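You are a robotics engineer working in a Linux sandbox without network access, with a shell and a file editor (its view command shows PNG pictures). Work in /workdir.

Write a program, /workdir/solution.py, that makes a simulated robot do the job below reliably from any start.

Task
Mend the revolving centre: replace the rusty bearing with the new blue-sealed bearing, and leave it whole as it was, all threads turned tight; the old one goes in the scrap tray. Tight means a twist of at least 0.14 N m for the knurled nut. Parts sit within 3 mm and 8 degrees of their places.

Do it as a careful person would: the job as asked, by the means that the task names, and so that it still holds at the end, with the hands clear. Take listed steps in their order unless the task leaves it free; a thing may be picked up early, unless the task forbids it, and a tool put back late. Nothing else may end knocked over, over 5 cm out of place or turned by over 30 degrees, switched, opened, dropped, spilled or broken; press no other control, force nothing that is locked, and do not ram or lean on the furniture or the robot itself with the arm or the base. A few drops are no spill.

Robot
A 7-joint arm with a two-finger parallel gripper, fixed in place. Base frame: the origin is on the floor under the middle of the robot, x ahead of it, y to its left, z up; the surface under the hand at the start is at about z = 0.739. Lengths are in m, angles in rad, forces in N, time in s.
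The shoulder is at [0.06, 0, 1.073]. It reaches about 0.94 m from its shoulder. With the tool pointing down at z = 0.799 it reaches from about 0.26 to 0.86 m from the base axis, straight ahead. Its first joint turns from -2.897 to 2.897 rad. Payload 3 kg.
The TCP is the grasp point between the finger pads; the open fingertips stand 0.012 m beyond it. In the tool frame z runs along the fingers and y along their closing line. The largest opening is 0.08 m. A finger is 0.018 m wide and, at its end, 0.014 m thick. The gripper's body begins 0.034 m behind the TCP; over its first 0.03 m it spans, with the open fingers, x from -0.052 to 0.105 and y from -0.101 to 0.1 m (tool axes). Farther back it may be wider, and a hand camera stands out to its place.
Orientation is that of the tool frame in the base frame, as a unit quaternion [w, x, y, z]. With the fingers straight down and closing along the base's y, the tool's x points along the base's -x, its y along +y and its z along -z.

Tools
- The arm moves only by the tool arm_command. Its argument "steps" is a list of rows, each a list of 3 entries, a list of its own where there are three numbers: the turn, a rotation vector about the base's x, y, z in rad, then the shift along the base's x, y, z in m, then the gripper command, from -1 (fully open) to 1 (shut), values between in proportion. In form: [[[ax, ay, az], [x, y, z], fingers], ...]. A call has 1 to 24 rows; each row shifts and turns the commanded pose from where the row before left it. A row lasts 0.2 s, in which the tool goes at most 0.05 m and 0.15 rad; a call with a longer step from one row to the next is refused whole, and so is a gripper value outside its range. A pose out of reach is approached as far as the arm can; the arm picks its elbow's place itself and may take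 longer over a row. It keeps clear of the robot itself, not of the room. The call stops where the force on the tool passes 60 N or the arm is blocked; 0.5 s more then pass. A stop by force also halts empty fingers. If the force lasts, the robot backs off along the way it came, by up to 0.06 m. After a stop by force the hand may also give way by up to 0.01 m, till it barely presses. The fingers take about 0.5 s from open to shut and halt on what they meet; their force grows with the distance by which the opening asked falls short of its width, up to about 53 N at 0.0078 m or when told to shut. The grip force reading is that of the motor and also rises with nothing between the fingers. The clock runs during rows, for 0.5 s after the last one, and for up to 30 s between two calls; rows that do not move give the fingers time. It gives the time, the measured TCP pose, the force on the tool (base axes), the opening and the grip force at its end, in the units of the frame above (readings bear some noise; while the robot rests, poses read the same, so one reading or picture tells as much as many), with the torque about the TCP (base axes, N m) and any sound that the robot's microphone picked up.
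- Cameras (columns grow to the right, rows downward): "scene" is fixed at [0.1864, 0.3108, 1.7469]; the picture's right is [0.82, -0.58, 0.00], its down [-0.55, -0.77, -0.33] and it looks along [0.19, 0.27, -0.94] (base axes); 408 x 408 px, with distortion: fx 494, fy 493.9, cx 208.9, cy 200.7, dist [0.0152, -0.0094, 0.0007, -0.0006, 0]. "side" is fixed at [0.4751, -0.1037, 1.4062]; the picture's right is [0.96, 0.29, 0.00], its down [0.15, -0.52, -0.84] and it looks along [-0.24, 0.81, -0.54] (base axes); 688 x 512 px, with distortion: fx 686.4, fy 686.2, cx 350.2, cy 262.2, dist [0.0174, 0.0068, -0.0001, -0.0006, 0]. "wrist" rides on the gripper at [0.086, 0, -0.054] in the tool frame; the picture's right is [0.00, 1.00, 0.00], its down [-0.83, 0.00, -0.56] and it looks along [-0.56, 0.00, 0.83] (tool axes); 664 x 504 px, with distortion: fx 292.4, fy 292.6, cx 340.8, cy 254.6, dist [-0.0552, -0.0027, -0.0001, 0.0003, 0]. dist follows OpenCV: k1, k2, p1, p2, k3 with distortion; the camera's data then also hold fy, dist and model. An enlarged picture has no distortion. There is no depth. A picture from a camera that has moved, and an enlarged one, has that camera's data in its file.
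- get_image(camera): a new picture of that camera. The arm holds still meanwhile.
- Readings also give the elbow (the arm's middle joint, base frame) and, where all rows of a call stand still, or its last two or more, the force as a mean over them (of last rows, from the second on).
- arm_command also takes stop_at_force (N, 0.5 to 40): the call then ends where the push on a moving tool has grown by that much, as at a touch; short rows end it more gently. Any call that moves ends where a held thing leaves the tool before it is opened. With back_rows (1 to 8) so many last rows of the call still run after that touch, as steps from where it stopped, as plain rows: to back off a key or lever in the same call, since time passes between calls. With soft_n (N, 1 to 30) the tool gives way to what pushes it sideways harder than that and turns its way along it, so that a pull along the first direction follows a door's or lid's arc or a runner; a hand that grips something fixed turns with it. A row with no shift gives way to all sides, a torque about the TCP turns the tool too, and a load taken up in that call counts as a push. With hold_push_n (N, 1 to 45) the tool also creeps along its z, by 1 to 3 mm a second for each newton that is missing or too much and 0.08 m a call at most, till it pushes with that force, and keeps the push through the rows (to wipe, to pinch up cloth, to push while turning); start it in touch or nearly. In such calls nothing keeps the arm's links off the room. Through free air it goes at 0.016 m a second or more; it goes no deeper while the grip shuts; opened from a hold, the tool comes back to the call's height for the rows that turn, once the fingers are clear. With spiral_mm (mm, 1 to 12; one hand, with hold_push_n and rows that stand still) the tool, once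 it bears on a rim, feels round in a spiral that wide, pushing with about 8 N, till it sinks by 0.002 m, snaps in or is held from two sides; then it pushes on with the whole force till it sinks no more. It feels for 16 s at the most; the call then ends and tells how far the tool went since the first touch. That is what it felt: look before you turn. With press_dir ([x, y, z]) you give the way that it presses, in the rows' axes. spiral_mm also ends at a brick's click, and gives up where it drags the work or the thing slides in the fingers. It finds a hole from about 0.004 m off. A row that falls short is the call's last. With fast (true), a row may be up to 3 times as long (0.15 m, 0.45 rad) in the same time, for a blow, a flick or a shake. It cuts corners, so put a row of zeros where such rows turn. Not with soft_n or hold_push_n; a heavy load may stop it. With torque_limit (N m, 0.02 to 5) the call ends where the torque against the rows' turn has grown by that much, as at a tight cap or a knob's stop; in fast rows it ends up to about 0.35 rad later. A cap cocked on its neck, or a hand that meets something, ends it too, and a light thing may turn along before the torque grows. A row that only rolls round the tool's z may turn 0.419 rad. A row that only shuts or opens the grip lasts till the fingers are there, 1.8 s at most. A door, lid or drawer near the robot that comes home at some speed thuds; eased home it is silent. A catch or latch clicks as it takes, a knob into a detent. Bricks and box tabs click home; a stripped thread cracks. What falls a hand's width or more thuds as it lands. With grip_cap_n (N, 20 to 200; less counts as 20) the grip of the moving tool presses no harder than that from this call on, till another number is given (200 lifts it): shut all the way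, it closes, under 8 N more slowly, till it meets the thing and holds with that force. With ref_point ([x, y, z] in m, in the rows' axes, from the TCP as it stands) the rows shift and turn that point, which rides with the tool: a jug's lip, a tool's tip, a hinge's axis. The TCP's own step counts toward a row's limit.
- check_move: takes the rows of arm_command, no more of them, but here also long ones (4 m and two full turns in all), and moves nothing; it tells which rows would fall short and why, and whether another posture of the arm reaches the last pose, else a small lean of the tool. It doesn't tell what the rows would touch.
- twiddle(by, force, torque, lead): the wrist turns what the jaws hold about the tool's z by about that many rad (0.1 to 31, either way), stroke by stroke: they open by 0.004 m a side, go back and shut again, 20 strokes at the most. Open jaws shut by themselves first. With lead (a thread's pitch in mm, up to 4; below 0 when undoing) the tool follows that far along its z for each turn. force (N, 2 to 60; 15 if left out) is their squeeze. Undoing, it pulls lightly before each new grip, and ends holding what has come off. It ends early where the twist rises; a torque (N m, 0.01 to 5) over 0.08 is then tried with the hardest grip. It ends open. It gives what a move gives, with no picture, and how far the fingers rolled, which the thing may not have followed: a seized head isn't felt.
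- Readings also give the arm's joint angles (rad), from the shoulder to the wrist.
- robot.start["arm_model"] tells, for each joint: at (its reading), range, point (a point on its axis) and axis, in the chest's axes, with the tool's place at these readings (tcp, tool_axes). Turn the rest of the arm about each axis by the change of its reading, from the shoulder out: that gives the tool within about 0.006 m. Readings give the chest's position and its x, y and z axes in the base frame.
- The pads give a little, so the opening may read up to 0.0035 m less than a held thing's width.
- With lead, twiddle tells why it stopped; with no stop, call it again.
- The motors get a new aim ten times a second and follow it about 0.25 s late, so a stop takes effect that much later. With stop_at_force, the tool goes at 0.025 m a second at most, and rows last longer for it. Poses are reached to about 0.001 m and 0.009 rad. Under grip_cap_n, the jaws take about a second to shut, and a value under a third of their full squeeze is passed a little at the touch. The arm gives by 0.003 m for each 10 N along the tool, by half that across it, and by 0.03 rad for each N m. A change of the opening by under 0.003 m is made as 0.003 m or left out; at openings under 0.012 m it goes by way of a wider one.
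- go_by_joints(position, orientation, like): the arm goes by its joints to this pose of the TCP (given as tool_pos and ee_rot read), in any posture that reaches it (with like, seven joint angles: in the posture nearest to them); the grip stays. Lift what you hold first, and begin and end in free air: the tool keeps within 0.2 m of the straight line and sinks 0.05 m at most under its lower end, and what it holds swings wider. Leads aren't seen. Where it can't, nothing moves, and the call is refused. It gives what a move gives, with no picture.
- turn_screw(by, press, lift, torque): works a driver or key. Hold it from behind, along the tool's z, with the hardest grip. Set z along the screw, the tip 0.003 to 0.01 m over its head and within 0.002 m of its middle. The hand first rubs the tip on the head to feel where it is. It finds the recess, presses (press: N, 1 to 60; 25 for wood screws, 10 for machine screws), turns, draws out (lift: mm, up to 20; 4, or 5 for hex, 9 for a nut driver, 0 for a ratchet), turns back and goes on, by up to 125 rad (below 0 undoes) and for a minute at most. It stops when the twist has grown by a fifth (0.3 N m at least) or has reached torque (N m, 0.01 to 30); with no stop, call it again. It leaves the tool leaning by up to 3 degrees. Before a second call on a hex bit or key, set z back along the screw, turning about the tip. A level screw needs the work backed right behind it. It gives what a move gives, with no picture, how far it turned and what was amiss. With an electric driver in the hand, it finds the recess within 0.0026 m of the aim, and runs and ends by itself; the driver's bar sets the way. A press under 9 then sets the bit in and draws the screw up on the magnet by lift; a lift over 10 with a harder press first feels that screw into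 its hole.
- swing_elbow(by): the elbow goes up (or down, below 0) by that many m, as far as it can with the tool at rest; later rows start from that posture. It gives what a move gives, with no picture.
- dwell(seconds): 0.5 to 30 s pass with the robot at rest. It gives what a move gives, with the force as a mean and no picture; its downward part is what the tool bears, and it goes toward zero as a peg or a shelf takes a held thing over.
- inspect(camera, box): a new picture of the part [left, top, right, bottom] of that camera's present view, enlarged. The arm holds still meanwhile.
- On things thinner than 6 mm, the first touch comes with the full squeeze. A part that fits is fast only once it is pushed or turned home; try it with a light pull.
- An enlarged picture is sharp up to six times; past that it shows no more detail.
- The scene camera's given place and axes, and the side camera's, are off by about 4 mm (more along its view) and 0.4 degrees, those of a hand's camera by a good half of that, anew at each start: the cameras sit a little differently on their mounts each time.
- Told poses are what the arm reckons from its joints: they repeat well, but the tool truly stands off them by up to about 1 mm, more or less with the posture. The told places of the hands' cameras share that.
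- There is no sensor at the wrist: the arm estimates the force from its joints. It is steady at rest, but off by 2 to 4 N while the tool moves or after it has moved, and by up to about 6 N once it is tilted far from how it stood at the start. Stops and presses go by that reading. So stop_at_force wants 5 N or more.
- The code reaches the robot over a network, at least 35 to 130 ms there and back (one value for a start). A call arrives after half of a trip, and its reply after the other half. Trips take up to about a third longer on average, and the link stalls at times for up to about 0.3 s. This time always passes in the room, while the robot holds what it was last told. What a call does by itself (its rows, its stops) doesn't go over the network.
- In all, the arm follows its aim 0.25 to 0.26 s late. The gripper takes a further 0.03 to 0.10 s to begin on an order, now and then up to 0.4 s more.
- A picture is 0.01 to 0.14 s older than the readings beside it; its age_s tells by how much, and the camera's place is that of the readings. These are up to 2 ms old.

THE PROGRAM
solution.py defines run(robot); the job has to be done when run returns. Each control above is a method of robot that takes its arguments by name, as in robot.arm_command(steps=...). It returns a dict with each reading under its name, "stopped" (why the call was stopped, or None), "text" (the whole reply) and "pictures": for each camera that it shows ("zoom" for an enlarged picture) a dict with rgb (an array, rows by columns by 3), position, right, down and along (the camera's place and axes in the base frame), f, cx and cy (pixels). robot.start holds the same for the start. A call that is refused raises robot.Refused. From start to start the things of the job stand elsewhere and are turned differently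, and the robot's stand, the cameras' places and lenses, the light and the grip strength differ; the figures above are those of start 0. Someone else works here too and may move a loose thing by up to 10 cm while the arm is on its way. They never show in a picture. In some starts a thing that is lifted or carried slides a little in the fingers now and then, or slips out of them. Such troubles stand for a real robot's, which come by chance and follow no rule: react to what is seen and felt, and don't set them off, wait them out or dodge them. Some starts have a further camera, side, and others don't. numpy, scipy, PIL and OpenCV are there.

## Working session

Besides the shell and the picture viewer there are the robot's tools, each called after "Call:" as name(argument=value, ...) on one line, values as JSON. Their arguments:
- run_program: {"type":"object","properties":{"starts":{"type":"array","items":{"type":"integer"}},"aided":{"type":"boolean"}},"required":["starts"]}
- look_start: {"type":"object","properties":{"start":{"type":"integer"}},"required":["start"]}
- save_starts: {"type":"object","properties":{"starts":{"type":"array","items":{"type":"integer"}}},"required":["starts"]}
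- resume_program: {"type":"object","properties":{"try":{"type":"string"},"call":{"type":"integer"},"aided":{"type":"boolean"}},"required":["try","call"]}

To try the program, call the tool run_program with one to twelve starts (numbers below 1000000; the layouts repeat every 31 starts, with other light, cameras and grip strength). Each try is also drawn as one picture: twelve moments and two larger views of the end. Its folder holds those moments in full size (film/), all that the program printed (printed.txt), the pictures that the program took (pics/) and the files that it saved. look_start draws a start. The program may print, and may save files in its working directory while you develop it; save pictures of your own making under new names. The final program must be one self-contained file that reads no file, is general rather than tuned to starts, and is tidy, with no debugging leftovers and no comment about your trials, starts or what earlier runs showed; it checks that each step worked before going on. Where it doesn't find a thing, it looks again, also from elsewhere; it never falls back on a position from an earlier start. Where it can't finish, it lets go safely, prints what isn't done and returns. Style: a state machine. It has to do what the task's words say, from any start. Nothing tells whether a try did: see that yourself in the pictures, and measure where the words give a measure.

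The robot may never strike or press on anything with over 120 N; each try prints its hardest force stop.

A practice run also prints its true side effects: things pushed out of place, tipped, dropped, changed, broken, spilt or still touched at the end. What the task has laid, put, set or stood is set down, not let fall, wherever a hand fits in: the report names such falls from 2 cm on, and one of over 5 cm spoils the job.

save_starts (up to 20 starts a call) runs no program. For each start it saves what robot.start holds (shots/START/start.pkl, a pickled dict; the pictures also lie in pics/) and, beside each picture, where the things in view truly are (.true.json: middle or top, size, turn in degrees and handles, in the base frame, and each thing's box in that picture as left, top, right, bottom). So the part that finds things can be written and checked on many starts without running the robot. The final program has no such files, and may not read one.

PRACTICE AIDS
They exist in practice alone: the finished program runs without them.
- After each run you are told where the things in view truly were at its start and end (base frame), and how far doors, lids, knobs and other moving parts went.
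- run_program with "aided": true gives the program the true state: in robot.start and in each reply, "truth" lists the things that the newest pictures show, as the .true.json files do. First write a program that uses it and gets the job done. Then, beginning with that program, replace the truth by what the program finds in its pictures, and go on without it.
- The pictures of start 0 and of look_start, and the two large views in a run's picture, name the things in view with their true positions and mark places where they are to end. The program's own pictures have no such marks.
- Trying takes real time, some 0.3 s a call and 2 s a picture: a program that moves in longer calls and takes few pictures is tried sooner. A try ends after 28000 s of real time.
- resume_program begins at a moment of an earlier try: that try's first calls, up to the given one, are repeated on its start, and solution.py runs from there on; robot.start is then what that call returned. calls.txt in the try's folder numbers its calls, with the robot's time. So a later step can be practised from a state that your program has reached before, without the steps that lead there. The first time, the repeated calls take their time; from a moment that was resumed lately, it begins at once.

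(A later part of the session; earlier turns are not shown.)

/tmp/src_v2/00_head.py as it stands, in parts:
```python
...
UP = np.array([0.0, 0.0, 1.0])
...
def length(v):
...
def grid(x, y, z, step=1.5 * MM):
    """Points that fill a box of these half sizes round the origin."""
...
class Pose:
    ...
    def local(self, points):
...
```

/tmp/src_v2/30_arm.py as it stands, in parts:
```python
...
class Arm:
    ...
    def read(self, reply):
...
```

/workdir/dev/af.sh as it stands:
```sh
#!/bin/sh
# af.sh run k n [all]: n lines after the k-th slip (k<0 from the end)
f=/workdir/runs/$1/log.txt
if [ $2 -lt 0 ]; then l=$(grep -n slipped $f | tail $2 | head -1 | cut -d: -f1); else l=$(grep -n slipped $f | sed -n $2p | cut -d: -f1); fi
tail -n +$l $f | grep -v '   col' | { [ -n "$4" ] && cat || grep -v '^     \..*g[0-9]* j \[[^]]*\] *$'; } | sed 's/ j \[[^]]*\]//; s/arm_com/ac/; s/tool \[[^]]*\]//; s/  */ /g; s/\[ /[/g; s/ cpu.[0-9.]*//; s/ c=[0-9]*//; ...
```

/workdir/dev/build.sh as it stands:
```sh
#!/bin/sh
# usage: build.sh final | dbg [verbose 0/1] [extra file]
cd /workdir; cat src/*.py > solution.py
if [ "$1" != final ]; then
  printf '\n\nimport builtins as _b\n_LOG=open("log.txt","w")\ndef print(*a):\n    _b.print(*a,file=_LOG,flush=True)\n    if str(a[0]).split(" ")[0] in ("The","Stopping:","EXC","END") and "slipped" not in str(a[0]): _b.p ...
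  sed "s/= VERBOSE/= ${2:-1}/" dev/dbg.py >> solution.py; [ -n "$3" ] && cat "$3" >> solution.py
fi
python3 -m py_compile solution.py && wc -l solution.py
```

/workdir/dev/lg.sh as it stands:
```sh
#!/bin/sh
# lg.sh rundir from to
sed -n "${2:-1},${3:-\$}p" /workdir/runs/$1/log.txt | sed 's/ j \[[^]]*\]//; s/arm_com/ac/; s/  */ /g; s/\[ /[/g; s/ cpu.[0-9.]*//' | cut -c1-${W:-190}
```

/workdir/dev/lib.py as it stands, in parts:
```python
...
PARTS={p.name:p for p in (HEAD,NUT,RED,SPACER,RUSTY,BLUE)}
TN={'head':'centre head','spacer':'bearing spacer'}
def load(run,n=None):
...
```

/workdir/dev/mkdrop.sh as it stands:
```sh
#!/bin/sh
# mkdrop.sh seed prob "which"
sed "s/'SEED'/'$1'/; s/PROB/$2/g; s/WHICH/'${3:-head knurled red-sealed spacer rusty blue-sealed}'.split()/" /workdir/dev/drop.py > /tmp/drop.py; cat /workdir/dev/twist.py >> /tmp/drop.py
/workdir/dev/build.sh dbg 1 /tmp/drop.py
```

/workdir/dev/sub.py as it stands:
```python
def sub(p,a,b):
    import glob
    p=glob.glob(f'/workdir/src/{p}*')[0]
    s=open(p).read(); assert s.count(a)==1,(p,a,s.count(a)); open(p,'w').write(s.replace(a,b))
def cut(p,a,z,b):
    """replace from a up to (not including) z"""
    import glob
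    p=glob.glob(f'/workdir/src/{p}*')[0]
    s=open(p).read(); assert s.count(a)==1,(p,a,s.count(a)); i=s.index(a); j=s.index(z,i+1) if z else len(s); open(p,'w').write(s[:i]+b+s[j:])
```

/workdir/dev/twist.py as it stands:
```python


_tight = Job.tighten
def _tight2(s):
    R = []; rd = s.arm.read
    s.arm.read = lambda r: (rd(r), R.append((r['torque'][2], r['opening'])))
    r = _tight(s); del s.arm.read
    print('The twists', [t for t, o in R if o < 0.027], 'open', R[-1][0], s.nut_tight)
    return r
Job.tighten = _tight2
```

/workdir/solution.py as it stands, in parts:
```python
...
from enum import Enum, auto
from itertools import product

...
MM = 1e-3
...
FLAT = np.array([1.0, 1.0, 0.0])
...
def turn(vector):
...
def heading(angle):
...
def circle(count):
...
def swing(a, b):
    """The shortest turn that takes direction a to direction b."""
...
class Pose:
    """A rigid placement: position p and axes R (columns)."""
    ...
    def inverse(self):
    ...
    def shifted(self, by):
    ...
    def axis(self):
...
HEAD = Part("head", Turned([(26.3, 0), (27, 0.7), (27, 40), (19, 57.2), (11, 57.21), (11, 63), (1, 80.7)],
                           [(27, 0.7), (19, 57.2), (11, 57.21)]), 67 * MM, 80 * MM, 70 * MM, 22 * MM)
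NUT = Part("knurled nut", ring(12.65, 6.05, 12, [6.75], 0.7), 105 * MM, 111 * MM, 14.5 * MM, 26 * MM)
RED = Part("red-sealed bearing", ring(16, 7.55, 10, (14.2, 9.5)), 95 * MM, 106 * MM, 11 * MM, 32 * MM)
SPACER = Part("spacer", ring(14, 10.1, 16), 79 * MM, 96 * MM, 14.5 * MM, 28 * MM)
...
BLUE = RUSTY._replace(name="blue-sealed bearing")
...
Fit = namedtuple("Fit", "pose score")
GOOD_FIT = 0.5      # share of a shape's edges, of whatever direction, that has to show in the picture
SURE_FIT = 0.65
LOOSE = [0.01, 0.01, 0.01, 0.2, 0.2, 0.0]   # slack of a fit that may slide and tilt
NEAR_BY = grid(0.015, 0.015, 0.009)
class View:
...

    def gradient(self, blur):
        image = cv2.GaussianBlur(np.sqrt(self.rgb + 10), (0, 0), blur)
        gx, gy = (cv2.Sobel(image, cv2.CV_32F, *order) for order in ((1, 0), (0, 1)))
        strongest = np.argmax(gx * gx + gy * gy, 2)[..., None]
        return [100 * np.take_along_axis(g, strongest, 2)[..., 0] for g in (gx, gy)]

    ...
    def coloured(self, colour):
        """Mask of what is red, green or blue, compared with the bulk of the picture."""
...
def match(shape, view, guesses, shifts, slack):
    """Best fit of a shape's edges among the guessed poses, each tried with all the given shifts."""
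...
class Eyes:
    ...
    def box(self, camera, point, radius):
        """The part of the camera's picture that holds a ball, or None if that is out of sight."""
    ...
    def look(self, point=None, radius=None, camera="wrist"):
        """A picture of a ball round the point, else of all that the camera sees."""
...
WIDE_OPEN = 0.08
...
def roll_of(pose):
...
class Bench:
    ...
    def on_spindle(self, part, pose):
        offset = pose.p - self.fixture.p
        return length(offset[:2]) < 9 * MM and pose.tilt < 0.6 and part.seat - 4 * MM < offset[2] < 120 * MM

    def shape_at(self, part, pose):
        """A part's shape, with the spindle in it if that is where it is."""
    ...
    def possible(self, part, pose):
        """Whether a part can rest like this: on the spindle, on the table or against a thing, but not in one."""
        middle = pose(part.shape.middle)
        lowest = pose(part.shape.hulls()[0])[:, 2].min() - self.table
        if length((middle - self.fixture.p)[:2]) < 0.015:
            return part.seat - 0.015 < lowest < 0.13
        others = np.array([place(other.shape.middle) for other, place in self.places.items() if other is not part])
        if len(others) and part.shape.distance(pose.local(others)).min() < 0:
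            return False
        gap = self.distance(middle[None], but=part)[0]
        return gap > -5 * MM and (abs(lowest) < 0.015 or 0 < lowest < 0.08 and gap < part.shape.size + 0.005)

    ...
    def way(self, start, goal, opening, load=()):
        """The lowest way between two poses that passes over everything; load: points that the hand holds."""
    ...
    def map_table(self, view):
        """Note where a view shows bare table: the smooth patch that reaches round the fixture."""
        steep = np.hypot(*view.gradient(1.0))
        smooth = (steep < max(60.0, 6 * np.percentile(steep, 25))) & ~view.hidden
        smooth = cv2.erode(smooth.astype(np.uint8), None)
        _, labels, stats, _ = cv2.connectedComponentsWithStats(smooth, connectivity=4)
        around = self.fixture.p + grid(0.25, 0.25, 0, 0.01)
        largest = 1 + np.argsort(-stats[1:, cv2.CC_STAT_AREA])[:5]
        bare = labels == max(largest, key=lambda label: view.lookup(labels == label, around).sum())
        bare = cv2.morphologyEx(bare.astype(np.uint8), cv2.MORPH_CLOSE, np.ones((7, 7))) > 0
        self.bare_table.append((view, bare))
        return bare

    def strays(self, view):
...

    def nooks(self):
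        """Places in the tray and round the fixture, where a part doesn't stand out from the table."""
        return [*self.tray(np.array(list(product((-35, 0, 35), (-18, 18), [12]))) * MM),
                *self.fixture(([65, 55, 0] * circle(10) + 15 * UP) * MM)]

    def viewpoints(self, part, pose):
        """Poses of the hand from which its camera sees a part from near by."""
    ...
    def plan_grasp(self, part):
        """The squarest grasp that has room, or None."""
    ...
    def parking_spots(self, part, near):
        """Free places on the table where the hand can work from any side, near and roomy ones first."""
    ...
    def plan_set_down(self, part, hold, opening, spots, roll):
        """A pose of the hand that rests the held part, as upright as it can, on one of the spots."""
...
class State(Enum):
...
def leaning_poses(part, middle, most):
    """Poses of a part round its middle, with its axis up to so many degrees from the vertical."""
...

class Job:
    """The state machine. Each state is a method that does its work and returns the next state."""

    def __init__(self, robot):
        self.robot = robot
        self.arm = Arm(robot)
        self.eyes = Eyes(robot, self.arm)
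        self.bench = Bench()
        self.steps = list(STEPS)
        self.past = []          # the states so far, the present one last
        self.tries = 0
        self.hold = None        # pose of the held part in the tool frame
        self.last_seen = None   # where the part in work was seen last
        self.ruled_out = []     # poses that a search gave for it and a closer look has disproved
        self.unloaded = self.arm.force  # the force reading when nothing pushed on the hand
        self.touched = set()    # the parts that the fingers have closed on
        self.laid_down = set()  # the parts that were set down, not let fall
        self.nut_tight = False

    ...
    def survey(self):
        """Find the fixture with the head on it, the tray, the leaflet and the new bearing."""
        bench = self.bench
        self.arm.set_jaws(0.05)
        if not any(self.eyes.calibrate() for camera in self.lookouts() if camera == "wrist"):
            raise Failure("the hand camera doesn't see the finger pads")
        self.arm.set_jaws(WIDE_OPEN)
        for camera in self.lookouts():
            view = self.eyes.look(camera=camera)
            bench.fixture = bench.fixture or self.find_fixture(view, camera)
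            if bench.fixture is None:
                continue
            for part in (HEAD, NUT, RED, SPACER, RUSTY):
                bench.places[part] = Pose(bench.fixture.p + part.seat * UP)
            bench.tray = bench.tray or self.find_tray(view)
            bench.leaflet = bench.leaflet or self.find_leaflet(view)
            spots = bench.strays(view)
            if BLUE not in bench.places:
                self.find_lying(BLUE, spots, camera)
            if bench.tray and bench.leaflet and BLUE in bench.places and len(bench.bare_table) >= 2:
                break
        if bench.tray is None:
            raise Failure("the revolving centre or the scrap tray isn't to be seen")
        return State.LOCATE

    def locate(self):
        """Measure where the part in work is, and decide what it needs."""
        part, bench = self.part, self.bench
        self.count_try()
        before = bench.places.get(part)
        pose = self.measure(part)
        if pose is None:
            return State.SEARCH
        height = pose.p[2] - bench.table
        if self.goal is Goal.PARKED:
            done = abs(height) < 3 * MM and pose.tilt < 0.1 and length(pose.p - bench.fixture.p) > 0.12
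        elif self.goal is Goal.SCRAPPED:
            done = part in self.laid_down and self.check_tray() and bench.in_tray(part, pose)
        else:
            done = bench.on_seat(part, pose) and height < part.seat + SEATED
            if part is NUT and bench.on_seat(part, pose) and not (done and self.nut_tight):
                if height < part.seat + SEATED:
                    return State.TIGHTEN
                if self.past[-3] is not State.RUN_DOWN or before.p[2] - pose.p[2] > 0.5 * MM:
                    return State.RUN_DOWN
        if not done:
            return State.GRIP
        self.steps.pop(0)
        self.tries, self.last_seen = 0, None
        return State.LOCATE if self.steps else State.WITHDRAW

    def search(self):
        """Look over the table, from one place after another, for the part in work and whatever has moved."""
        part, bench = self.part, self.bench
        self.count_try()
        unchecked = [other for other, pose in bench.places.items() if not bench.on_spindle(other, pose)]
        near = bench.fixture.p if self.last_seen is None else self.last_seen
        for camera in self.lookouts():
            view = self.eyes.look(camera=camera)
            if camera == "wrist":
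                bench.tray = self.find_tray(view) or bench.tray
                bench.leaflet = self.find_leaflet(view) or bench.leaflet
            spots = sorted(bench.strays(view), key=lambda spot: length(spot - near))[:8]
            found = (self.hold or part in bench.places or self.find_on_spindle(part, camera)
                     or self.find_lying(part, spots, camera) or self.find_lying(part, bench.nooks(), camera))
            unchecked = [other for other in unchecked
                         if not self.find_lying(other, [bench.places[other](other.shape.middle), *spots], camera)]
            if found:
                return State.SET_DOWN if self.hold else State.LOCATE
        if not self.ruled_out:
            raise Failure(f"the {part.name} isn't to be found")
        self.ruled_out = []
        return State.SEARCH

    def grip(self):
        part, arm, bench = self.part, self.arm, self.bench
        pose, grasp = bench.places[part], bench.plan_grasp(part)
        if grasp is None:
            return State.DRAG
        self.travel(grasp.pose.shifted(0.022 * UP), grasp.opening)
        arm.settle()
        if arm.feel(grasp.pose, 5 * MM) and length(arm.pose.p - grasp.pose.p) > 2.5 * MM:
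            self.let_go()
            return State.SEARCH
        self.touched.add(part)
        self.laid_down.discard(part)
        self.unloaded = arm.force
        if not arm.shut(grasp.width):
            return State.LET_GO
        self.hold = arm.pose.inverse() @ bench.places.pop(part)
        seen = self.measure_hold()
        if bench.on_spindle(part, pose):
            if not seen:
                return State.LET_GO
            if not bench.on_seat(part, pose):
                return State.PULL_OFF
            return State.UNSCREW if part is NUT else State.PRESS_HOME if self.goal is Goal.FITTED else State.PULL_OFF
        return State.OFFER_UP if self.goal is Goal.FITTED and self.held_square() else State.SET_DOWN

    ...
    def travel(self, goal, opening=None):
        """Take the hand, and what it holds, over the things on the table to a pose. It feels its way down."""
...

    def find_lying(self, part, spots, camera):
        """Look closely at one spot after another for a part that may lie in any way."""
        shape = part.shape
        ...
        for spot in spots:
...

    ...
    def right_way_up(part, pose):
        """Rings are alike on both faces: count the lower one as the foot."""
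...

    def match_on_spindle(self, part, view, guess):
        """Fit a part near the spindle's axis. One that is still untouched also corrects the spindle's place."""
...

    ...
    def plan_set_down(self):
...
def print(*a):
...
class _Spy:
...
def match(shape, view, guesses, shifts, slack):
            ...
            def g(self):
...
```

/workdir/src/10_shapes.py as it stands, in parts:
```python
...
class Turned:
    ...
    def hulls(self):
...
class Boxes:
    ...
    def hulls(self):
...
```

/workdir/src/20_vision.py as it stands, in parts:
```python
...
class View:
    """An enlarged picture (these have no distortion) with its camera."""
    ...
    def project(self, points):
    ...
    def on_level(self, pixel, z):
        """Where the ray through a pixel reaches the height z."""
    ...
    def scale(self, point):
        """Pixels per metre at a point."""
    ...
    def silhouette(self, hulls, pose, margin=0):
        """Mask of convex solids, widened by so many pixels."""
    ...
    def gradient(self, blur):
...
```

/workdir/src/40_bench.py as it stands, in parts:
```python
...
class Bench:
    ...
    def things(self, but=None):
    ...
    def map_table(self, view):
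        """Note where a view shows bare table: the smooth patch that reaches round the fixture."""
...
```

```bash
cd /workdir && for s in 8 14; do W=170 dev/lg.sh 031_start$s | grep -B4 -A4 'red-sealed bearing slipped' | tail -9; done;  W=150 dev/af.sh 031_start12 -2 900 | grep 'measure\|TOUCH' | sed -n '1,26p' | sed 's/stopped in row/st/'
```

```text
 . 255 ac 1 t356.3 [60.7 -159.3 12.2] lag [-0.2 -0.3 0.7] F [-0.4 0.9 -1.1] Tz 0.26 o30.7 g68 
 fit v51 measure_hold 0.90 mid [60. -160. 5.1] tilt 0.0 tool [0.8 0.1 12.1] true [60.7 -159.3 4.8] tilt 0 @356
OFFER_UP t=356 c=256 red-sealed bearing FITTED true [60.7 -159.3 4.8] tilt 0 @356
 . 257 ac 12 t360.2 [0.3 1.1 131.7] lag [0. -0.4 0.6] F [-1.2 -1. -1.6] Tz 0.19 o38.7 g0 heard: thud
The red-sealed bearing slipped out of the fingers.
LET_GO t=360 c=257 red-sealed bearing FITTED true [-109.3 -309.3 16.8] tilt 82 @360
 . 258 ac 1 t361.2 [0.4 0.7 132.2] lag [-0.1 0.4 -0.5] F [-0.4 -0.2 -1.7] Tz 0.18 o48.7 g0 heard: thud
 . 259 ac 2 t362.2 [0.2 0.8 157. ] lag [0.1 0.3 -0.3] F [-1.2 -0.4 -1.8] Tz 0.10 o48.7 g0 
LOCATE t=362 c=259 red-sealed bearing FITTED true [-114.3 -848.3 -695.2] tilt 105 @362
 . 335 ac 1 t445.7 [39.8 -138.3 13.1] lag [-0.1 -0.7 -0.2] F [-0.2 1.5 1.7] Tz 0.15 o30.9 g43 
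 fit v105 measure_hold 0.87 mid [39.1 -138.6 4.9] tilt 0.0 tool [0.9 0.1 13.1] true [39.7 -138.9 3.3] tilt 0 @446
OFFER_UP t=446 c=336 red-sealed bearing FITTED true [39.7 -138.9 3.3] tilt 0 @446
 . 337 ac 13 t449.6 [0.3 0.7 133. ] lag [0.3 -0. 0.3] F [2. 2.2 1. ] Tz 0.18 o38.9 g0 heard: thud
The red-sealed bearing slipped out of the fingers.
LET_GO t=450 c=337 red-sealed bearing FITTED true [188.7 -469.9 15.3] tilt 89 @450
 . 338 ac 1 t450.6 [0.4 0.6 133.1] lag [-0.1 0.1 -0.1] F [2. 2.2 1. ] Tz 0.18 o49.0 g0 heard: thud
 . 339 ac 2 t451.6 [0.7 1.5 158.5] lag [-0.4 -0.8 -0.5] F [1.1 1.7 2.1] Tz 0.08 o49.0 g0 heard: thud
LOCATE t=452 c=339 red-sealed bearing FITTED true [475.7 -1297.9 -725.7] tilt 90 @452
 fit v73 measure 0.00 mid [62.8 -125. -5.9] tilt 2.5 true [73.1 -148.2 15. ] tilt 90
 fit v80 measure 0.80 mid [72.8 -147.7 15.7] tilt 89.9 true [73.1 -148.2 15. ] tilt 90
 fit v81 measure_hold 0.81 mid [73.1 -147.6 15.5] tilt 89.8 true [73.1 -148.2 15. ] tilt 90
 fit v82 measure_hold 0.82 mid [59.4 -160.3 28.1] tilt 85.0 true [60.1 -160.2 27. ] tilt 95
 fit v83 measure 0.76 mid [59.2 -160.6 15.7] tilt 89.9 true [59.1 -160.2 15. ] tilt 90
 fit v84 measure_hold 0.84 mid [59. -160.1 15.4] tilt 89.4 true [59.1 -160.2 15. ] tilt 90
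 fit v85 measure_hold 0.82 mid [59.4 -159.9 27.8] tilt 84.6 true [59.1 -160.2 27. ] tilt 96
 fit v86 measure 0.78 mid [54.9 -158.7 15.6] tilt 89.9 true [55.1 -158.2 15. ] tilt 90
 fit v87 measure_hold 0.82 mid [55.2 -158.5 15.4] tilt 89.7 true [55.1 -159.2 15. ] tilt 90
 fit v88 measure_hold 0.83 mid [59.9 -160.2 28.1] tilt 84.9 true [60.1 -160.2 27. ] tilt 96
 fit v89 measure 0.78 mid [61.6 -163.1 15.7] tilt 89.9 true [62.1 -163.2 15. ] tilt 90
 fit v90 measure_hold 0.83 mid [61.5 -163. 15.5] tilt 89.3 true [62.1 -163.2 15. ] tilt 90
 fit v91 measure_hold 0.82 mid [58.9 -160.3 28.3] tilt 85.0 true [59.1 -161.2 27. ] tilt 95
 fit v92 measure 0.81 mid [60.6 -164.7 15.9] tilt 89.9 true [61.1 -164.2 15. ] tilt 90
 fit v93 measure_hold 0.81 mid [60.7 -164.6 15.6] tilt 89.4 true [61.1 -165.2 15. ] tilt 90
 fit v94 measure_hold 0.82 mid [59. -159.8 27.1] tilt 85.3 true [59.1 -160.2 26. ] tilt 95
 fit v95 measure 0.80 mid [61.7 -163.4 15.8] tilt 90.0 true [62.1 -163.2 15. ] tilt 90
 fit v96 measure_hold 0.84 mid [61.8 -163.4 15.5] tilt 89.6 true [62.1 -164.2 15. ] tilt 90
 fit v97 measure_hold 0.82 mid [59.7 -160.6 28.2] tilt 85.2 true [60.1 -161.2 27. ] tilt 95
 fit v98 measure 0.77 mid [58.8 -160.6 15.7] tilt 89.9 true [59.1 -160.2 15. ] tilt 90
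 fit v99 measure_hold 0.82 mid [58.9 -160.6 15.7] tilt 89.6 true [59.1 -161.2 15. ] tilt 90
 fit v100 measure_hold 0.81 mid [59.1 -160.5 27.2] tilt 85.1 true [60.1 -161.2 26. ] tilt 95
 fit v101 measure 0.75 mid [52.2 -155.9 15.7] tilt 89.9 true [52.1 -156.2 15. ] tilt 90
 fit v102 measure_hold 0.81 mid [52. -155.5 15.6] tilt 89.5 true [52.1 -156.2 15. ] tilt 90
 fit v103 measure_hold 0.82 mid [59.1 -160.5 28.1] tilt 87.0 true [60.1 -160.2 27. ] tilt 96
 fit v104 measure 0.71 mid [55.6 -159.1 15.7] tilt 89.9 true [56.1 -159.2 15. ] tilt 90
```

```bash
cd /workdir && grep -c crack runs/031_start2/log.txt; cat > /tmp/t3.py <<'EOF'
exec(open('/workdir/dev/lib.py').read())
import random
idx='/tmp/wide.pkl'
if not os.path.exists(idx):
    L=[]
    for r in sorted(glob.glob('/workdir/runs/029*')+glob.glob('/workdir/runs/03[01]*')):
        seen=set()
        import re
        ns=sorted({int(m) for m in re.findall(r'col v(\d+) find_leaflet',open(r+'/log.txt').read())})
        for n in ns:
            d=pickle.load(open(f'{r}/v{n:03d}.pkl','rb'))
            if d['fixture'] and d['tray']:
                key=(d['part'],tuple(np.round(d['camera'][0]/0.05)),len(d['places']))
                if key not in seen: seen.add(key); L.append((os.path.basename(r),n))
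    pickle.dump(L,open(idx,'wb'))
L=pickle.load(open(idx,'rb')); print(len(L))
def strays(self, view, part):
    table = np.zeros(view.hidden.shape, np.uint8)
    cv2.fillConvexPoly(table, cv2.convexHull(cv2.findNonZero(self.map_table(view).astype(np.uint8))), 1)
    odd = (table > 0) & ~view.hidden
    for shape, pose in self.things(part):
        odd &= ~view.silhouette(shape.hulls(), pose, MARG)
    gx, gy = view.gradient(1.0)
    gx, gy = (g * odd / np.sqrt(gx * gx + gy * gy + SAT ** 2) for g in (gx, gy))
    xx, xy, yy = (cv2.GaussianBlur(g, (0, 0), SIG * part.shape.size * view.scale(self.fixture.p)) for g in (gx * gx, gx * gy, gy * gy))
    spots = self.fixture.p + grid(0.6, 0.6, 0, 0.006) + part.shape.size / 2 * UP
    strength = view.lookup((xx + yy) / 2 - np.hypot((xx - yy) / 2, xy), spots)
    out=[]
    for _ in range(8):
        k=np.argmax(strength); out.append((spots[k],strength[k])); strength[length(spots-spots[k])<0.03]=0
    return out
def lookup(self, mask, points):
    u, v = np.moveaxis(np.round(self.project(points)).astype(int), -1, 0)
    inside = (u >= 0) & (v >= 0) & (u < mask.shape[1]) & (v < mask.shape[0])
    return inside * mask[v * inside, u * inside]
View.lookup=lookup
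cases=[]
for run,n in L:
    v=load(run,n); b=v.bench; tmax=max(t['at'] for t in v.T.values())
    for part in PARTS.values():
        t=v.T.get(TN.get(part.name,part.name))
        if not t: continue
        c=np.array(t['centre']); o=c-b.fixture.p
        if t['at']<tmax-3 or length(o[:2])<0.02 or not 0<o[2]<0.05 or not v.lookup(~v.hidden,c): continue
        if part is not v.part and random.Random(run+str(n)+part.name).random()>0.2: continue
        if (abs(b.tray.local(c))[:2]<[.07,.055]).all(): continue
        cases.append((run,n,v,part,c))
print(len(cases))
if __name__=='__main__':
  for MARG,SAT,SIG in ((3,300,.6),(3,600,.6),(2,600,.6),(3,600,.4),(3,1200,.6)):
    R=[];S=[];Fs=[];miss=[]
    for run,n,v,part,c in cases:
        sp=strays(v.bench,v,part); v.bench.bare_table=[]
        e=[abs(v.on_level(v.project(s),c[2])-c).max() for s,_ in sp]
        r=next((i for i,x in enumerate(e) if x<0.022),9); R.append(r)
        if r<9: S.append(sp[r][1])
        if r>3: miss.append((run[2:],n,part.name[:3],r))
        Fs.append(sp[3][1])
    print(MARG,SAT,SIG,np.bincount(R),np.percentile(S,[0,5,50])*100,np.percentile(Fs,[5,50,95])*100)
    if (MARG,SAT,SIG)==(3,600,.6): print(miss)
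EOF
time python3 /tmp/t3.py
```

```text
0
127
151
3 300 0.6 [110  26   7   5   3] [ 3.84  6.39 23.65] [ 2.42  6.01 12.26]
3 600 0.6 [107  30   7   4   2   0   1] [ 1.53  2.9  13.72] [0.84 2.78 6.58]
[('0_start23', 224, 'hea', 4), ('1_start2', 36, 'hea', 4), ('1_start3', 43, 'hea', 6)]
2 600 0.6 [106  32   6   4   2   0   1] [ 1.53  3.02 13.72] [1.01 2.85 6.66]
3 600 0.4 [107  30   3   7   1   0   0   3] [ 1.64  3.67 16.33] [0.62 2.54 7.26]
3 1200 0.6 [106  29   4   4   4   1   2   0   0   1] [0.47 1.03 6.09] [0.25 1.16 2.92]
real	1m18.421s
user	1m10.215s
sys	0m8.850s
```

```bash
cd /workdir && cp -r src /tmp/src_v3 && cat > /tmp/ed4.py <<'EOF'
import sys; sys.path.insert(0,'/workdir/dev')
from sub import sub,cut
sub('00','from itertools import product','from itertools import chain, product')
cut('20','    def lookup','    def gradient','''    def lookup(self, image, points):
        """The image's values where these points appear; zero outside the picture."""
        u, v = np.moveaxis(np.round(self.project(points)).astype(int), -1, 0)
        inside = (u >= 0) & (v >= 0) & (u < image.shape[1]) & (v < image.shape[0])
        return inside * image[v * inside, u * inside]

''')
sub('40','''        return length(offset[:2]) < 9 * MM and pose.tilt < 0.6 and part.seat - 4 * MM < offset[2] < 120 * MM
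''','''        centred = length(offset[:2]) < 0.45 * part.shape.radius
        return centred and pose.tilt < 0.6 and part.seat - 6 * MM < offset[2] < 120 * MM
''')
sub('40','''        lowest = pose(part.shape.hulls()[0])[:, 2].min() - self.table
        if length((middle - self.fixture.p)[:2]) < 0.015:
            return part.seat - 0.015 < lowest < 0.13
''','''        lowest = pose(part.shape.hulls()[0])[:, 2].min() - self.table
        if length((pose.p - self.fixture.p)[:2]) < 0.015:
            return self.on_spindle(part, pose)
''')
sub('40','''        self.bare_table.append((view, bare))
        return bare
''','''        self.bare_table.append((view, bare))
''')
cut('40','    def strays','    def nooks','''    def strays(self, part):
        """Places where the last view of the table shows edges of all directions that no other thing accounts for."""
        view, bare = self.bare_table[-1]
        table = bare.astype(np.uint8)
        odd = (cv2.fillConvexPoly(table, cv2.convexHull(cv2.findNonZero(table)), 1) > 0) & ~view.hidden
        for shape, pose in self.things(but=part):
            odd &= ~view.silhouette(shape.hulls(), pose, 3)
        gx, gy = view.gradient(1.0)
        weight, blur = odd / (gx * gx + gy * gy + 300 ** 2), 0.6 * part.shape.size * view.scale(self.fixture.p)
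        xx, xy, yy = (cv2.GaussianBlur(weight * g, (0, 0), blur) for g in (gx * gx, gx * gy, gy * gy))
        spots = self.fixture.p + grid(0.7, 0.7, 0, 6 * MM) + part.shape.size / 2 * UP
        strength = view.lookup((xx + yy) / 2 - np.hypot((xx - yy) / 2, xy), spots)
        for _ in range(6):
            if strength.max() > 0.02:
                spot = spots[np.argmax(strength)]
                strength[length(spots - spot) < 0.03] = 0
                yield spot

''')
sub('50','''        self.last_seen = None   # where the part in work was seen last
        self.ruled_out = []     # poses that a search gave for it and a closer look has disproved
''','''        self.ruled_out = []     # places that a search gave for the part in work and a closer look has disproved
''')
sub('50','''            spots = bench.strays(view)
            if BLUE not in bench.places:
                self.find_lying(BLUE, spots, camera)
''','''            bench.map_table(view)
            if BLUE not in bench.places:
                self.choose(BLUE, self.fits_lying(BLUE, bench.strays(BLUE), camera))
''')
sub('50','''        self.tries, self.last_seen = 0, None
''','''        self.tries = 0
''')
sub('50','''        near = bench.fixture.p if self.last_seen is None else self.last_seen
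''','')
cut('50','''            spots = sorted(bench.strays(view)''','''        if not self.ruled_out''','''            bench.map_table(view)
            for other in list(unchecked):
                spots = chain([bench.places[other](other.shape.middle)], bench.strays(other))
                if self.choose(other, self.fits_lying(other, spots, camera)):
                    unchecked.remove(other)
            if self.hold:
                return State.SET_DOWN
            lying = self.fits_lying(part, chain(bench.strays(part), bench.nooks()), camera)
            if part in bench.places or self.choose(part, chain(self.fits_along_spindle(part, camera), lying)):
                return State.LOCATE
''')
sub('50','''        self.hold = arm.pose.inverse() @ bench.places.pop(part)
''','''        self.hold = arm.pose.inverse() @ right_way_up(part, bench.places.pop(part), -arm.pose.axis)
''')
sub('50','''class Job:
''','''def right_way_up(part, pose, up=UP):
    """Rings are alike on both faces: count the lower one as the foot."""
    if part is not HEAD and pose.axis @ up < 0:
        return pose @ Pose(part.shape.height * UP, turn([np.pi, 0, 0]))
    return pose


class Job:
''')
cut('50','    def find_lying','    def match_on_spindle','''    def fits_lying(self, part, spots, camera):
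        """Look closely at one spot after another for a part that may lie in any way."""
        shape = part.shape
        poses = leaning_poses(part, np.zeros(3), 180)
        levels = [self.bench.table - pose(shape.hulls()[0])[:, 2].min() for pose in poses]
        for spot in spots:
            if self.eyes.box(camera, spot, shape.size):
                view = self.eyes.look(spot, shape.size + 0.022, camera)
                guesses = [pose.shifted(view.on_level(view.project(spot), z)) for pose, z in zip(poses, levels)]
                yield view, match(shape, view, guesses, grid(0.024, 0.024, 0), LOOSE)

    def fits_along_spindle(self, part, camera):
        """Look for a part anywhere along the spindle, square or askew."""
        half = (NUT.seat + NUT.shape.height - part.seat) / 2
        middle = self.bench.fixture.p + (part.seat + half) * UP + part.shape.middle
        view = self.eyes.look(middle, part.shape.size + half + 0.005, camera)
        guesses = leaning_poses(part, middle, 30)
        yield view, match(self.bench.shape_at(part, guesses[0]), view, guesses, grid(0.006, 0.006, half), LOOSE)

    def fits_near_by(self, part, pose, persist):
        """Go near to where a part should be and look at it from one side after another."""
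        bench, middle = self.bench, pose(part.shape.middle)
        for hand in bench.viewpoints(part, pose):
            self.travel(hand, WIDE_OPEN)
            view = self.eyes.look(middle, part.shape.size + 0.012)
            if bench.on_spindle(part, pose):
                fit = self.match_on_spindle(part, view, Pose(bench.fixture.p * FLAT + pose.p[2] * UP))
            else:
                fit = match(part.shape, view, [pose, Pose(middle * FLAT + bench.table * UP)], NEAR_BY, LOOSE)
            yield view, fit
            if fit.score < 0.25 and not persist:
                return

    def choose(self, part, fits, enough=SURE_FIT):
        """Note the best plausible fit as the part's place; one that is good enough ends the looking."""
        best = Fit(None, GOOD_FIT)
        for view, fit in fits:
            pose = right_way_up(part, fit.pose)
            if fit.score > best.score and self.plausible(part, pose, view):
                best = Fit(pose, fit.score)
            if best.score > enough:
                break
        if best.pose:
            self.bench.places[part] = best.pose
        return best.pose

    def plausible(self, part, pose, view):
        """Whether the place is possible, hasn't been disproved, and shows a blue seal only if it should."""
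        shape = part.shape
        if part is self.part and any(length(spot - pose(shape.middle)) < 0.01 for spot in self.ruled_out):
            return False
        face = shape.height * (pose.local(view.camera.p)[2] > 0) * UP
        blue = view.lookup(view.coloured("blue"), pose(0.75 * shape.radius * circle(24) + face)).mean()
        return self.bench.possible(part, pose) and (blue > 0.2) == (part is BLUE)

    def measure(self, part):
        """Measure a part's pose from near by. Forgets its place if it isn't there."""
        believed = self.bench.places.get(part)
        if believed is None:
            return None
        searched = self.past[-2] is State.SEARCH
        pose = self.choose(part, self.fits_near_by(part, believed, searched), SURE_FIT if searched else GOOD_FIT)
        if pose:
            self.ruled_out = []
        else:
            del self.bench.places[part]
            self.ruled_out += [believed(part.shape.middle)] if searched else []
        return pose

''')
EOF
python3 /tmp/ed4.py && dev/mkdrop.sh a 0.6 && python3 -m pyflakes solution.py 2>/dev/null | head; cat > /tmp/t4.py <<'EOF'
exec(open('/workdir/dev/lib.py').read())
# uprighting plans
import random
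rng=random.Random(1)
for run,n in (('031_start23',227),('031_start12',80),('031_start29',11),('031_start6',49),('031_start8',51)):
    v=load(run,n); b=v.bench
    import re
    for m in sorted({int(m) for m in re.findall(r'col v(\d+) find_',open('/workdir/runs/'+run+'/log.txt').read())})[:3]:
        w=load(run,m); b.map_table(w)
    for part in (HEAD,NUT,RED,SPACER,BLUE):
      old=b.places.pop(part,None); out=[]
      for k in range(5):
        sp=b.parking_spots(part,b.fixture.p); s=sp[rng.randrange(min(len(sp),150))]
        t=np.radians(113 if part is HEAD and k%2 else 90); ax=np.cos(t)*UP+np.sin(t)*heading(np.array(rng.random()*6.28))
        p=Pose(s,swing(UP,ax))@Pose(-part.shape.middle); p=p.shifted((b.table-p(part.shape.hulls()[0])[:,2].min())*UP)
        b.places[part]=p; g=b.plan_grasp(part); del b.places[part]
        if not g: out.append('nograsp'); continue
        hold=g.pose.inverse()@right_way_up(part,p,-g.pose.axis)
        h=b.plan_set_down(part,hold,g.width+.012,b.parking_spots(part,g.pose.p)[:30:3],roll_of(g.pose))
        out.append('%d:%.0f>%.0f'%(np.degrees(t)+.5,np.degrees(g.pose.tilt),np.degrees(np.arccos((h@hold).axis[2]))) if h else 'nodown')
      if old: b.places[part]=old
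      print(run,part.name[:4],out)
EOF
python3 /tmp/t4.py
```

```text
1566 solution.py
031_start23 head ['90:29>5', '113:29>19', '90:23>10', '113:29>19', '90:17>10']
031_start23 knur ['90:23>24', '90:23>24', '90:23>24', '90:11>32', '90:23>24']
031_start23 red- ['90:23>24', '90:23>24', '90:23>24', '90:23>24', '90:40>25']
031_start23 spac ['90:40>25', '90:23>24', '90:23>24', '90:23>24', '90:23>24']
031_start23 blue ['90:29>14', '90:29>14', '90:29>14', '90:17>24', '90:29>14']
031_start12 head ['90:29>5', '113:29>19', '90:40>15', '113:40>34', '90:40>15']
031_start12 knur ['90:29>19', '90:23>24', '90:23>24', '90:17>29', '90:23>24']
031_start12 red- ['90:40>25', '90:23>24', '90:40>25', '90:23>24', '90:23>24']
031_start12 spac ['90:29>19', '90:40>25', '90:23>24', '90:23>24', '90:23>24']
031_start12 blue ['90:40>25', '90:29>14', '90:29>14', '90:29>14', '90:40>25']
031_start29 head ['90:34>0', '113:11>37', '90:29>5', '113:0>47', '90:29>5']
031_start29 knur ['90:23>24', '90:23>24', '90:23>24', '90:23>24', '90:23>24']
031_start29 red- ['90:40>25', '90:23>24', '90:23>24', '90:40>25', '90:11>32']
031_start29 spac ['90:23>24', '90:40>25', '90:23>24', '90:23>24', '90:17>29']
031_start29 blue ['90:40>25', '90:40>25', '90:29>14', '90:29>14', '90:29>14']
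031_start6 head ['90:40>15', '113:40>34', '90:29>5', '113:29>19', '90:17>10']
031_start6 knur ['90:17>29', '90:11>32', '90:23>24', '90:23>24', '90:23>24']
031_start6 red- ['90:23>24', '90:40>25', '90:23>24', '90:29>19', '90:40>25']
031_start6 spac ['90:23>24', '90:23>24', '90:17>29', '90:23>24', '90:23>24']
031_start6 blue ['90:29>14', '90:29>14', '90:29>14', '90:40>25', '90:29>14']
031_start8 head ['90:29>5', '113:40>34', '90:23>10', '113:40>34', '90:29>5']
031_start8 knur ['90:23>24', '90:17>29', '90:23>24', '90:23>24', '90:23>24']
031_start8 red- ['90:40>25', '90:23>24', '90:40>25', '90:23>24', '90:23>24']
031_start8 spac ['90:23>24', '90:23>24', '90:40>25', '90:23>24', '90:23>24']
031_start8 blue ['90:29>14', '90:29>14', '90:29>14', '90:29>14', '90:29>14']
```

```bash
cd /workdir && dev/mkdrop.sh b 0.7
```

```text
1566 solution.py
```

Call:
run_program(starts=[37,40,54,60,43,45,32,58,48,57,53,47], aided=true)

```text
start 37: the program ran to its end; ended at 321 s after 231 calls; force stops 0; side effects: lc small on the floor; picture: runs/032_start37/film.png
truly, at the start (base frame, m): blue-sealed bearing middle [0.507, 0.679, 0.745], turned 47.0 degrees; centre head middle [0.367, 0.689, 0.846], turned -49.0 degrees; scrap top [0.309, 0.554, 0.745], turned -118.0 degrees
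truly, at the end (base frame, m): blue-sealed bearing middle [0.507, 0.679, 0.745], turned 47.0 degrees; bearing spacer middle [0.366, 0.689, 0.826], turned -49.0 degrees; centre head middle [0.207, 0.707, 0.779], turned 28.0 degrees; knurled nut middle [0.445, 0.545, 0.745], turned 60.0 degrees; rusty bearing middle [0.367, 0.689, 0.812], turned -49.0 degrees; scrap top [0.309, 0.554, 0.745], turned -118.0 degrees; scrap tray middle [0.309, 0.554, 0.756], turned -118.0 degrees
Stopping: the red-sealed bearing isn't to be found
END t=321 left 9 fixture [367.1 688.5 739.4]

start 40: the program ran to its end; ended at 701 s after 480 calls; force stops 0; side effects: none; picture: runs/032_start40/film.png
truly, at the start (base frame, m): blue-sealed bearing middle [0.483, 0.502, 0.751], turned -134.0 degrees; centre head middle [0.452, 0.606, 0.852], turned -54.0 degrees; scrap top [0.553, 0.366, 0.751], turned 155.0 degrees; scrap tray middle [0.553, 0.366, 0.762], turned 155.0 degrees
truly, at the end (base frame, m): blue-sealed bearing middle [0.452, 0.606, 0.818], turned -65.0 degrees; centre head middle [0.452, 0.606, 0.853], turned -42.0 degrees; rusty bearing middle [0.556, 0.364, 0.757], turned -71.0 degrees; scrap top [0.553, 0.366, 0.751], turned 155.0 degrees; scrap tray middle [0.553, 0.366, 0.762], turned 155.0 degrees; centre leaflet middle [0.671, 0.649, 0.878], turned -57.0 degrees
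The twists [-0.14, 0.06, 0.0, 0.23] open -0.15 True
The revolving centre is mended.
END t=700 left 0 fixture [452.7 605.9 745.4]

start 54: the program ran to its end; ended at 796 s after 560 calls; force stops 0; side effects: none; picture: runs/032_start54/film.png
truly, at the start (base frame, m): blue-sealed bearing middle [0.207, 0.521, 0.753], turned 163.0 degrees; centre head middle [0.233, 0.732, 0.855], turned -32.0 degrees; scrap top [0.39, 0.698, 0.753], turned 41.0 degrees
truly, at the end (base frame, m): blue-sealed bearing middle [0.233, 0.732, 0.82], turned -175.0 degrees; centre head middle [0.233, 0.732, 0.855], turned 32.0 degrees; rusty bearing middle [0.394, 0.698, 0.759], turned 18.0 degrees; scrap top [0.39, 0.698, 0.753], turned 41.0 degrees; scrap tray middle [0.39, 0.698, 0.765], turned 41.0 degrees
The twists [0.14, 0.24, 0.22, 0.19, 0.15, 0.33, 0.34, 0.32, 0.27, 0.23, 0.26, 0.34, 0.4] open 0.02 True
The revolving centre is mended.
END t=796 left 0 fixture [232.6 731.7 747.6]

start 60: the program ran to its end; ended at 590 s after 438 calls; force stops 0; side effects: none; picture: runs/032_start60/film.png
truly, at the start (base frame, m): blue-sealed bearing middle [0.558, 0.378, 0.744], turned 123.0 degrees; centre head middle [0.686, 0.419, 0.846], turned -79.0 degrees; scrap top [0.78, 0.131, 0.744], turned -79.0 degrees
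truly, at the end (base frame, m): blue-sealed bearing middle [0.686, 0.419, 0.811], turned -79.0 degrees; bearing spacer middle [0.685, 0.419, 0.825], turned 0.0 degrees; centre head middle [0.545, 0.541, 0.779], turned -66.0 degrees; knurled nut middle [0.606, 0.279, 0.744], turned 153.0 degrees; rusty bearing middle [0.782, 0.135, 0.75], turned -103.0 degrees; scrap top [0.78, 0.131, 0.744], turned -79.0 degrees; scrap tray middle [0.78, 0.131, 0.756], turned -79.0 degrees
Stopping: the red-sealed bearing isn't to be found
END t=590 left 4 fixture [684.6 419.3 739.8]

start 43: the program ran to its end; ended at 247 s after 172 calls; force stops 0; side effects: none; picture: runs/032_start43/film.png
truly, at the start (base frame, m): blue-sealed bearing middle [0.255, 0.653, 0.743], turned -156.0 degrees; centre head middle [0.252, 0.762, 0.844], turned -35.0 degrees; scrap top [0.52, 0.622, 0.743], turned -35.0 degrees
truly, at the end (base frame, m): blue-sealed bearing middle [0.255, 0.653, 0.743], turned -156.0 degrees; bearing spacer middle [0.252, 0.762, 0.824], turned -35.0 degrees; red-sealed bearing middle [0.252, 0.762, 0.837], turned -35.0 degrees; centre head middle [0.112, 0.702, 0.777], turned 6.0 degrees; rusty bearing middle [0.252, 0.762, 0.81], turned -35.0 degrees; scrap top [0.52, 0.622, 0.743], turned -35.0 degrees; scrap tray middle [0.52, 0.622, 0.754], turned -35.0 degrees
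Stopping: the knurled nut isn't to be found
END t=247 left 10 fixture [251.  760.8 735.9]

start 45: the program ran to its end; ended at 299 s after 208 calls; force stops 0; side effects: lc worn was dropped, not set down; picture: runs/032_start45/film.png
truly, at the start (base frame, m): blue-sealed bearing middle [0.42, 0.348, 0.755], turned 2.0 degrees; centre head middle [0.463, 0.552, 0.857], turned -59.0 degrees; scrap top [0.651, 0.315, 0.755], turned -59.0 degrees
truly, at the end (base frame, m): thrust washer middle [0.463, 0.552, 0.814], turned -59.0 degrees; blue-sealed bearing middle [0.42, 0.348, 0.755], turned 2.0 degrees; bearing spacer middle [0.224, 0.551, 0.757], turned 24.0 degrees; red-sealed bearing middle [0.513, 0.409, 0.754], turned -37.0 degrees; centre head middle [0.343, 0.651, 0.79], turned -50.0 degrees; knurled nut middle [0.326, 0.493, 0.755], turned 93.0 degrees; rusty bearing middle [0.621, 0.323, 0.761], turned 93.0 degrees; scrap top [0.651, 0.315, 0.755], turned -59.0 degrees; scrap tray middle [0.651, 0.315, 0.767], turned -59.0 degrees
Stopping: the hand can't get at the rusty bearing
END t=299 left 7 fixture [465.9 550.7 750.2]

start 32: the program ran to its end; ended at 713 s after 486 calls; force stops 1, the hardest at 60 N; side effects: none; picture: runs/032_start32/film.png
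truly, at the start (base frame, m): blue-sealed bearing middle [0.606, 0.299, 0.75], turned 157.0 degrees; centre head middle [0.508, 0.579, 0.851], turned -56.0 degrees; scrap top [0.588, 0.463, 0.75], turned 20.0 degrees
truly, at the end (base frame, m): blue-sealed bearing middle [0.508, 0.579, 0.817], turned -179.0 degrees; centre head middle [0.507, 0.579, 0.851], turned 143.0 degrees; rusty bearing middle [0.595, 0.463, 0.756], turned -38.0 degrees; scrap top [0.593, 0.463, 0.75], turned 22.0 degrees; scrap tray middle [0.593, 0.463, 0.761], turned 22.0 degrees; centre leaflet middle [0.739, 0.627, 0.876], turned -53.0 degrees
The twists [0.08, 0.24, 0.2, 0.22, 0.19, 0.36, 0.59] open 0.06 True
The revolving centre is mended.
END t=713 left 0 fixture [508.2 577.8 744.9]

start 58: the program ran to its end; ended at 780 s after 554 calls; force stops 0; side effects: none; picture: runs/032_start58/film.png
truly, at the start (base frame, m): blue-sealed bearing middle [0.597, 0.336, 0.75], turned -170.0 degrees; centre head middle [0.58, 0.547, 0.852], turned -42.0 degrees; scrap top [0.705, 0.309, 0.75], turned 50.0 degrees
truly, at the end (base frame, m): blue-sealed bearing middle [0.58, 0.547, 0.817], turned -149.0 degrees; centre head middle [0.58, 0.547, 0.852], turned -9.0 degrees; rusty bearing middle [0.705, 0.309, 0.756], turned -104.0 degrees; scrap top [0.705, 0.309, 0.75], turned 50.0 degrees; scrap tray middle [0.705, 0.309, 0.762], turned 50.0 degrees
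The twists [0.08, 0.32, 0.34, 0.5] open 0.15 True
The revolving centre is mended.
END t=780 left 0 fixture [579.2 546.6 744.5]

start 48: the program ran to its end; ended at 725 s after 505 calls; force stops 0; side effects: none; picture: runs/032_start48/film.png
truly, at the start (base frame, m): blue-sealed bearing middle [0.139, 0.841, 0.739], turned -137.0 degrees; centre head middle [0.107, 0.774, 0.84], turned -32.0 degrees; scrap top [0.383, 0.65, 0.739], turned -32.0 degrees; scrap tray middle [0.383, 0.65, 0.75], turned -32.0 degrees
truly, at the end (base frame, m): blue-sealed bearing middle [0.107, 0.774, 0.806], turned -149.0 degrees; centre head middle [0.107, 0.774, 0.84], turned 34.0 degrees; rusty bearing middle [0.387, 0.655, 0.745], turned -55.0 degrees; scrap top [0.383, 0.65, 0.739], turned -32.0 degrees; scrap tray middle [0.383, 0.65, 0.75], turned -32.0 degrees
The twists [-0.03, 0.13, 0.1, 0.13, 0.74] open -0.05 True
The revolving centre is mended.
END t=725 left 0 fixture [107.5 773.8 733.2]

start 57: the program ran to its end; ended at 755 s after 530 calls; force stops 0; side effects: none; picture: runs/032_start57/film.png
truly, at the start (base frame, m): blue-sealed bearing middle [0.348, 0.759, 0.741], turned 49.0 degrees; centre head middle [0.155, 0.794, 0.842], turned -34.0 degrees; scrap top [0.425, 0.657, 0.741], turned -34.0 degrees
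truly, at the end (base frame, m): blue-sealed bearing middle [0.155, 0.794, 0.808], turned -56.0 degrees; centre head middle [0.155, 0.794, 0.842], turned 29.0 degrees; rusty bearing middle [0.429, 0.662, 0.747], turned -119.0 degrees; scrap top [0.425, 0.657, 0.741], turned -34.0 degrees; scrap tray middle [0.425, 0.657, 0.752], turned -34.0 degrees
The twists [0.05, 0.21, 0.16, 0.16, 0.61] open 0.03 True
The revolving centre is mended.
END t=755 left 0 fixture [155.6 793.7 736.2]

start 53: the program ran to its end; ended at 710 s after 499 calls; force stops 0; side effects: none; picture: runs/032_start53/film.png
truly, at the start (base frame, m): blue-sealed bearing middle [0.556, 0.32, 0.75], turned -159.0 degrees; centre head middle [0.587, 0.49, 0.851], turned -78.0 degrees; scrap top [0.664, 0.322, 0.75], turned -81.0 degrees
truly, at the end (base frame, m): thrust washer middle [0.587, 0.49, 0.808], turned -77.0 degrees; blue-sealed bearing middle [0.588, 0.49, 0.817], turned -26.0 degrees; centre head middle [0.587, 0.49, 0.851], turned -48.0 degrees; rusty bearing middle [0.667, 0.321, 0.756], turned -92.0 degrees; scrap top [0.664, 0.32, 0.75], turned -80.0 degrees; scrap tray middle [0.664, 0.32, 0.761], turned -80.0 degrees; centre leaflet middle [0.842, 0.43, 0.877], turned -84.0 degrees
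The twists [0.05, 0.17, 0.18, 0.16, 0.25, 0.25, 0.24, 0.22, 0.27, 0.23, 0.29, 0.34] open 0.04 True
The revolving centre is mended.
END t=710 left 0 fixture [586.2 489.8 744.1]

start 47: the program ran to its end; ended at 802 s after 558 calls; force stops 0; side effects: none; picture: runs/032_start47/film.png
truly, at the start (base frame, m): blue-sealed bearing middle [0.717, -0.011, 0.752], turned 106.0 degrees; centre head middle [0.725, 0.174, 0.853], turned -102.0 degrees; scrap top [0.702, -0.128, 0.752], turned -102.0 degrees
truly, at the end (base frame, m): blue-sealed bearing middle [0.726, 0.174, 0.819], turned 95.0 degrees; centre head middle [0.726, 0.174, 0.853], turned -73.0 degrees; rusty bearing middle [0.705, -0.129, 0.758], turned -97.0 degrees; scrap top [0.702, -0.128, 0.752], turned -102.0 degrees; scrap tray middle [0.702, -0.128, 0.763], turned -102.0 degrees; centre leaflet middle [0.948, 0.005, 0.878], turned -98.0 degrees
The twists [-0.08, 0.17, 0.21] open 0.0 True
The revolving centre is mended.
END t=802 left 0 fixture [725.4 174.2 745.9]
```

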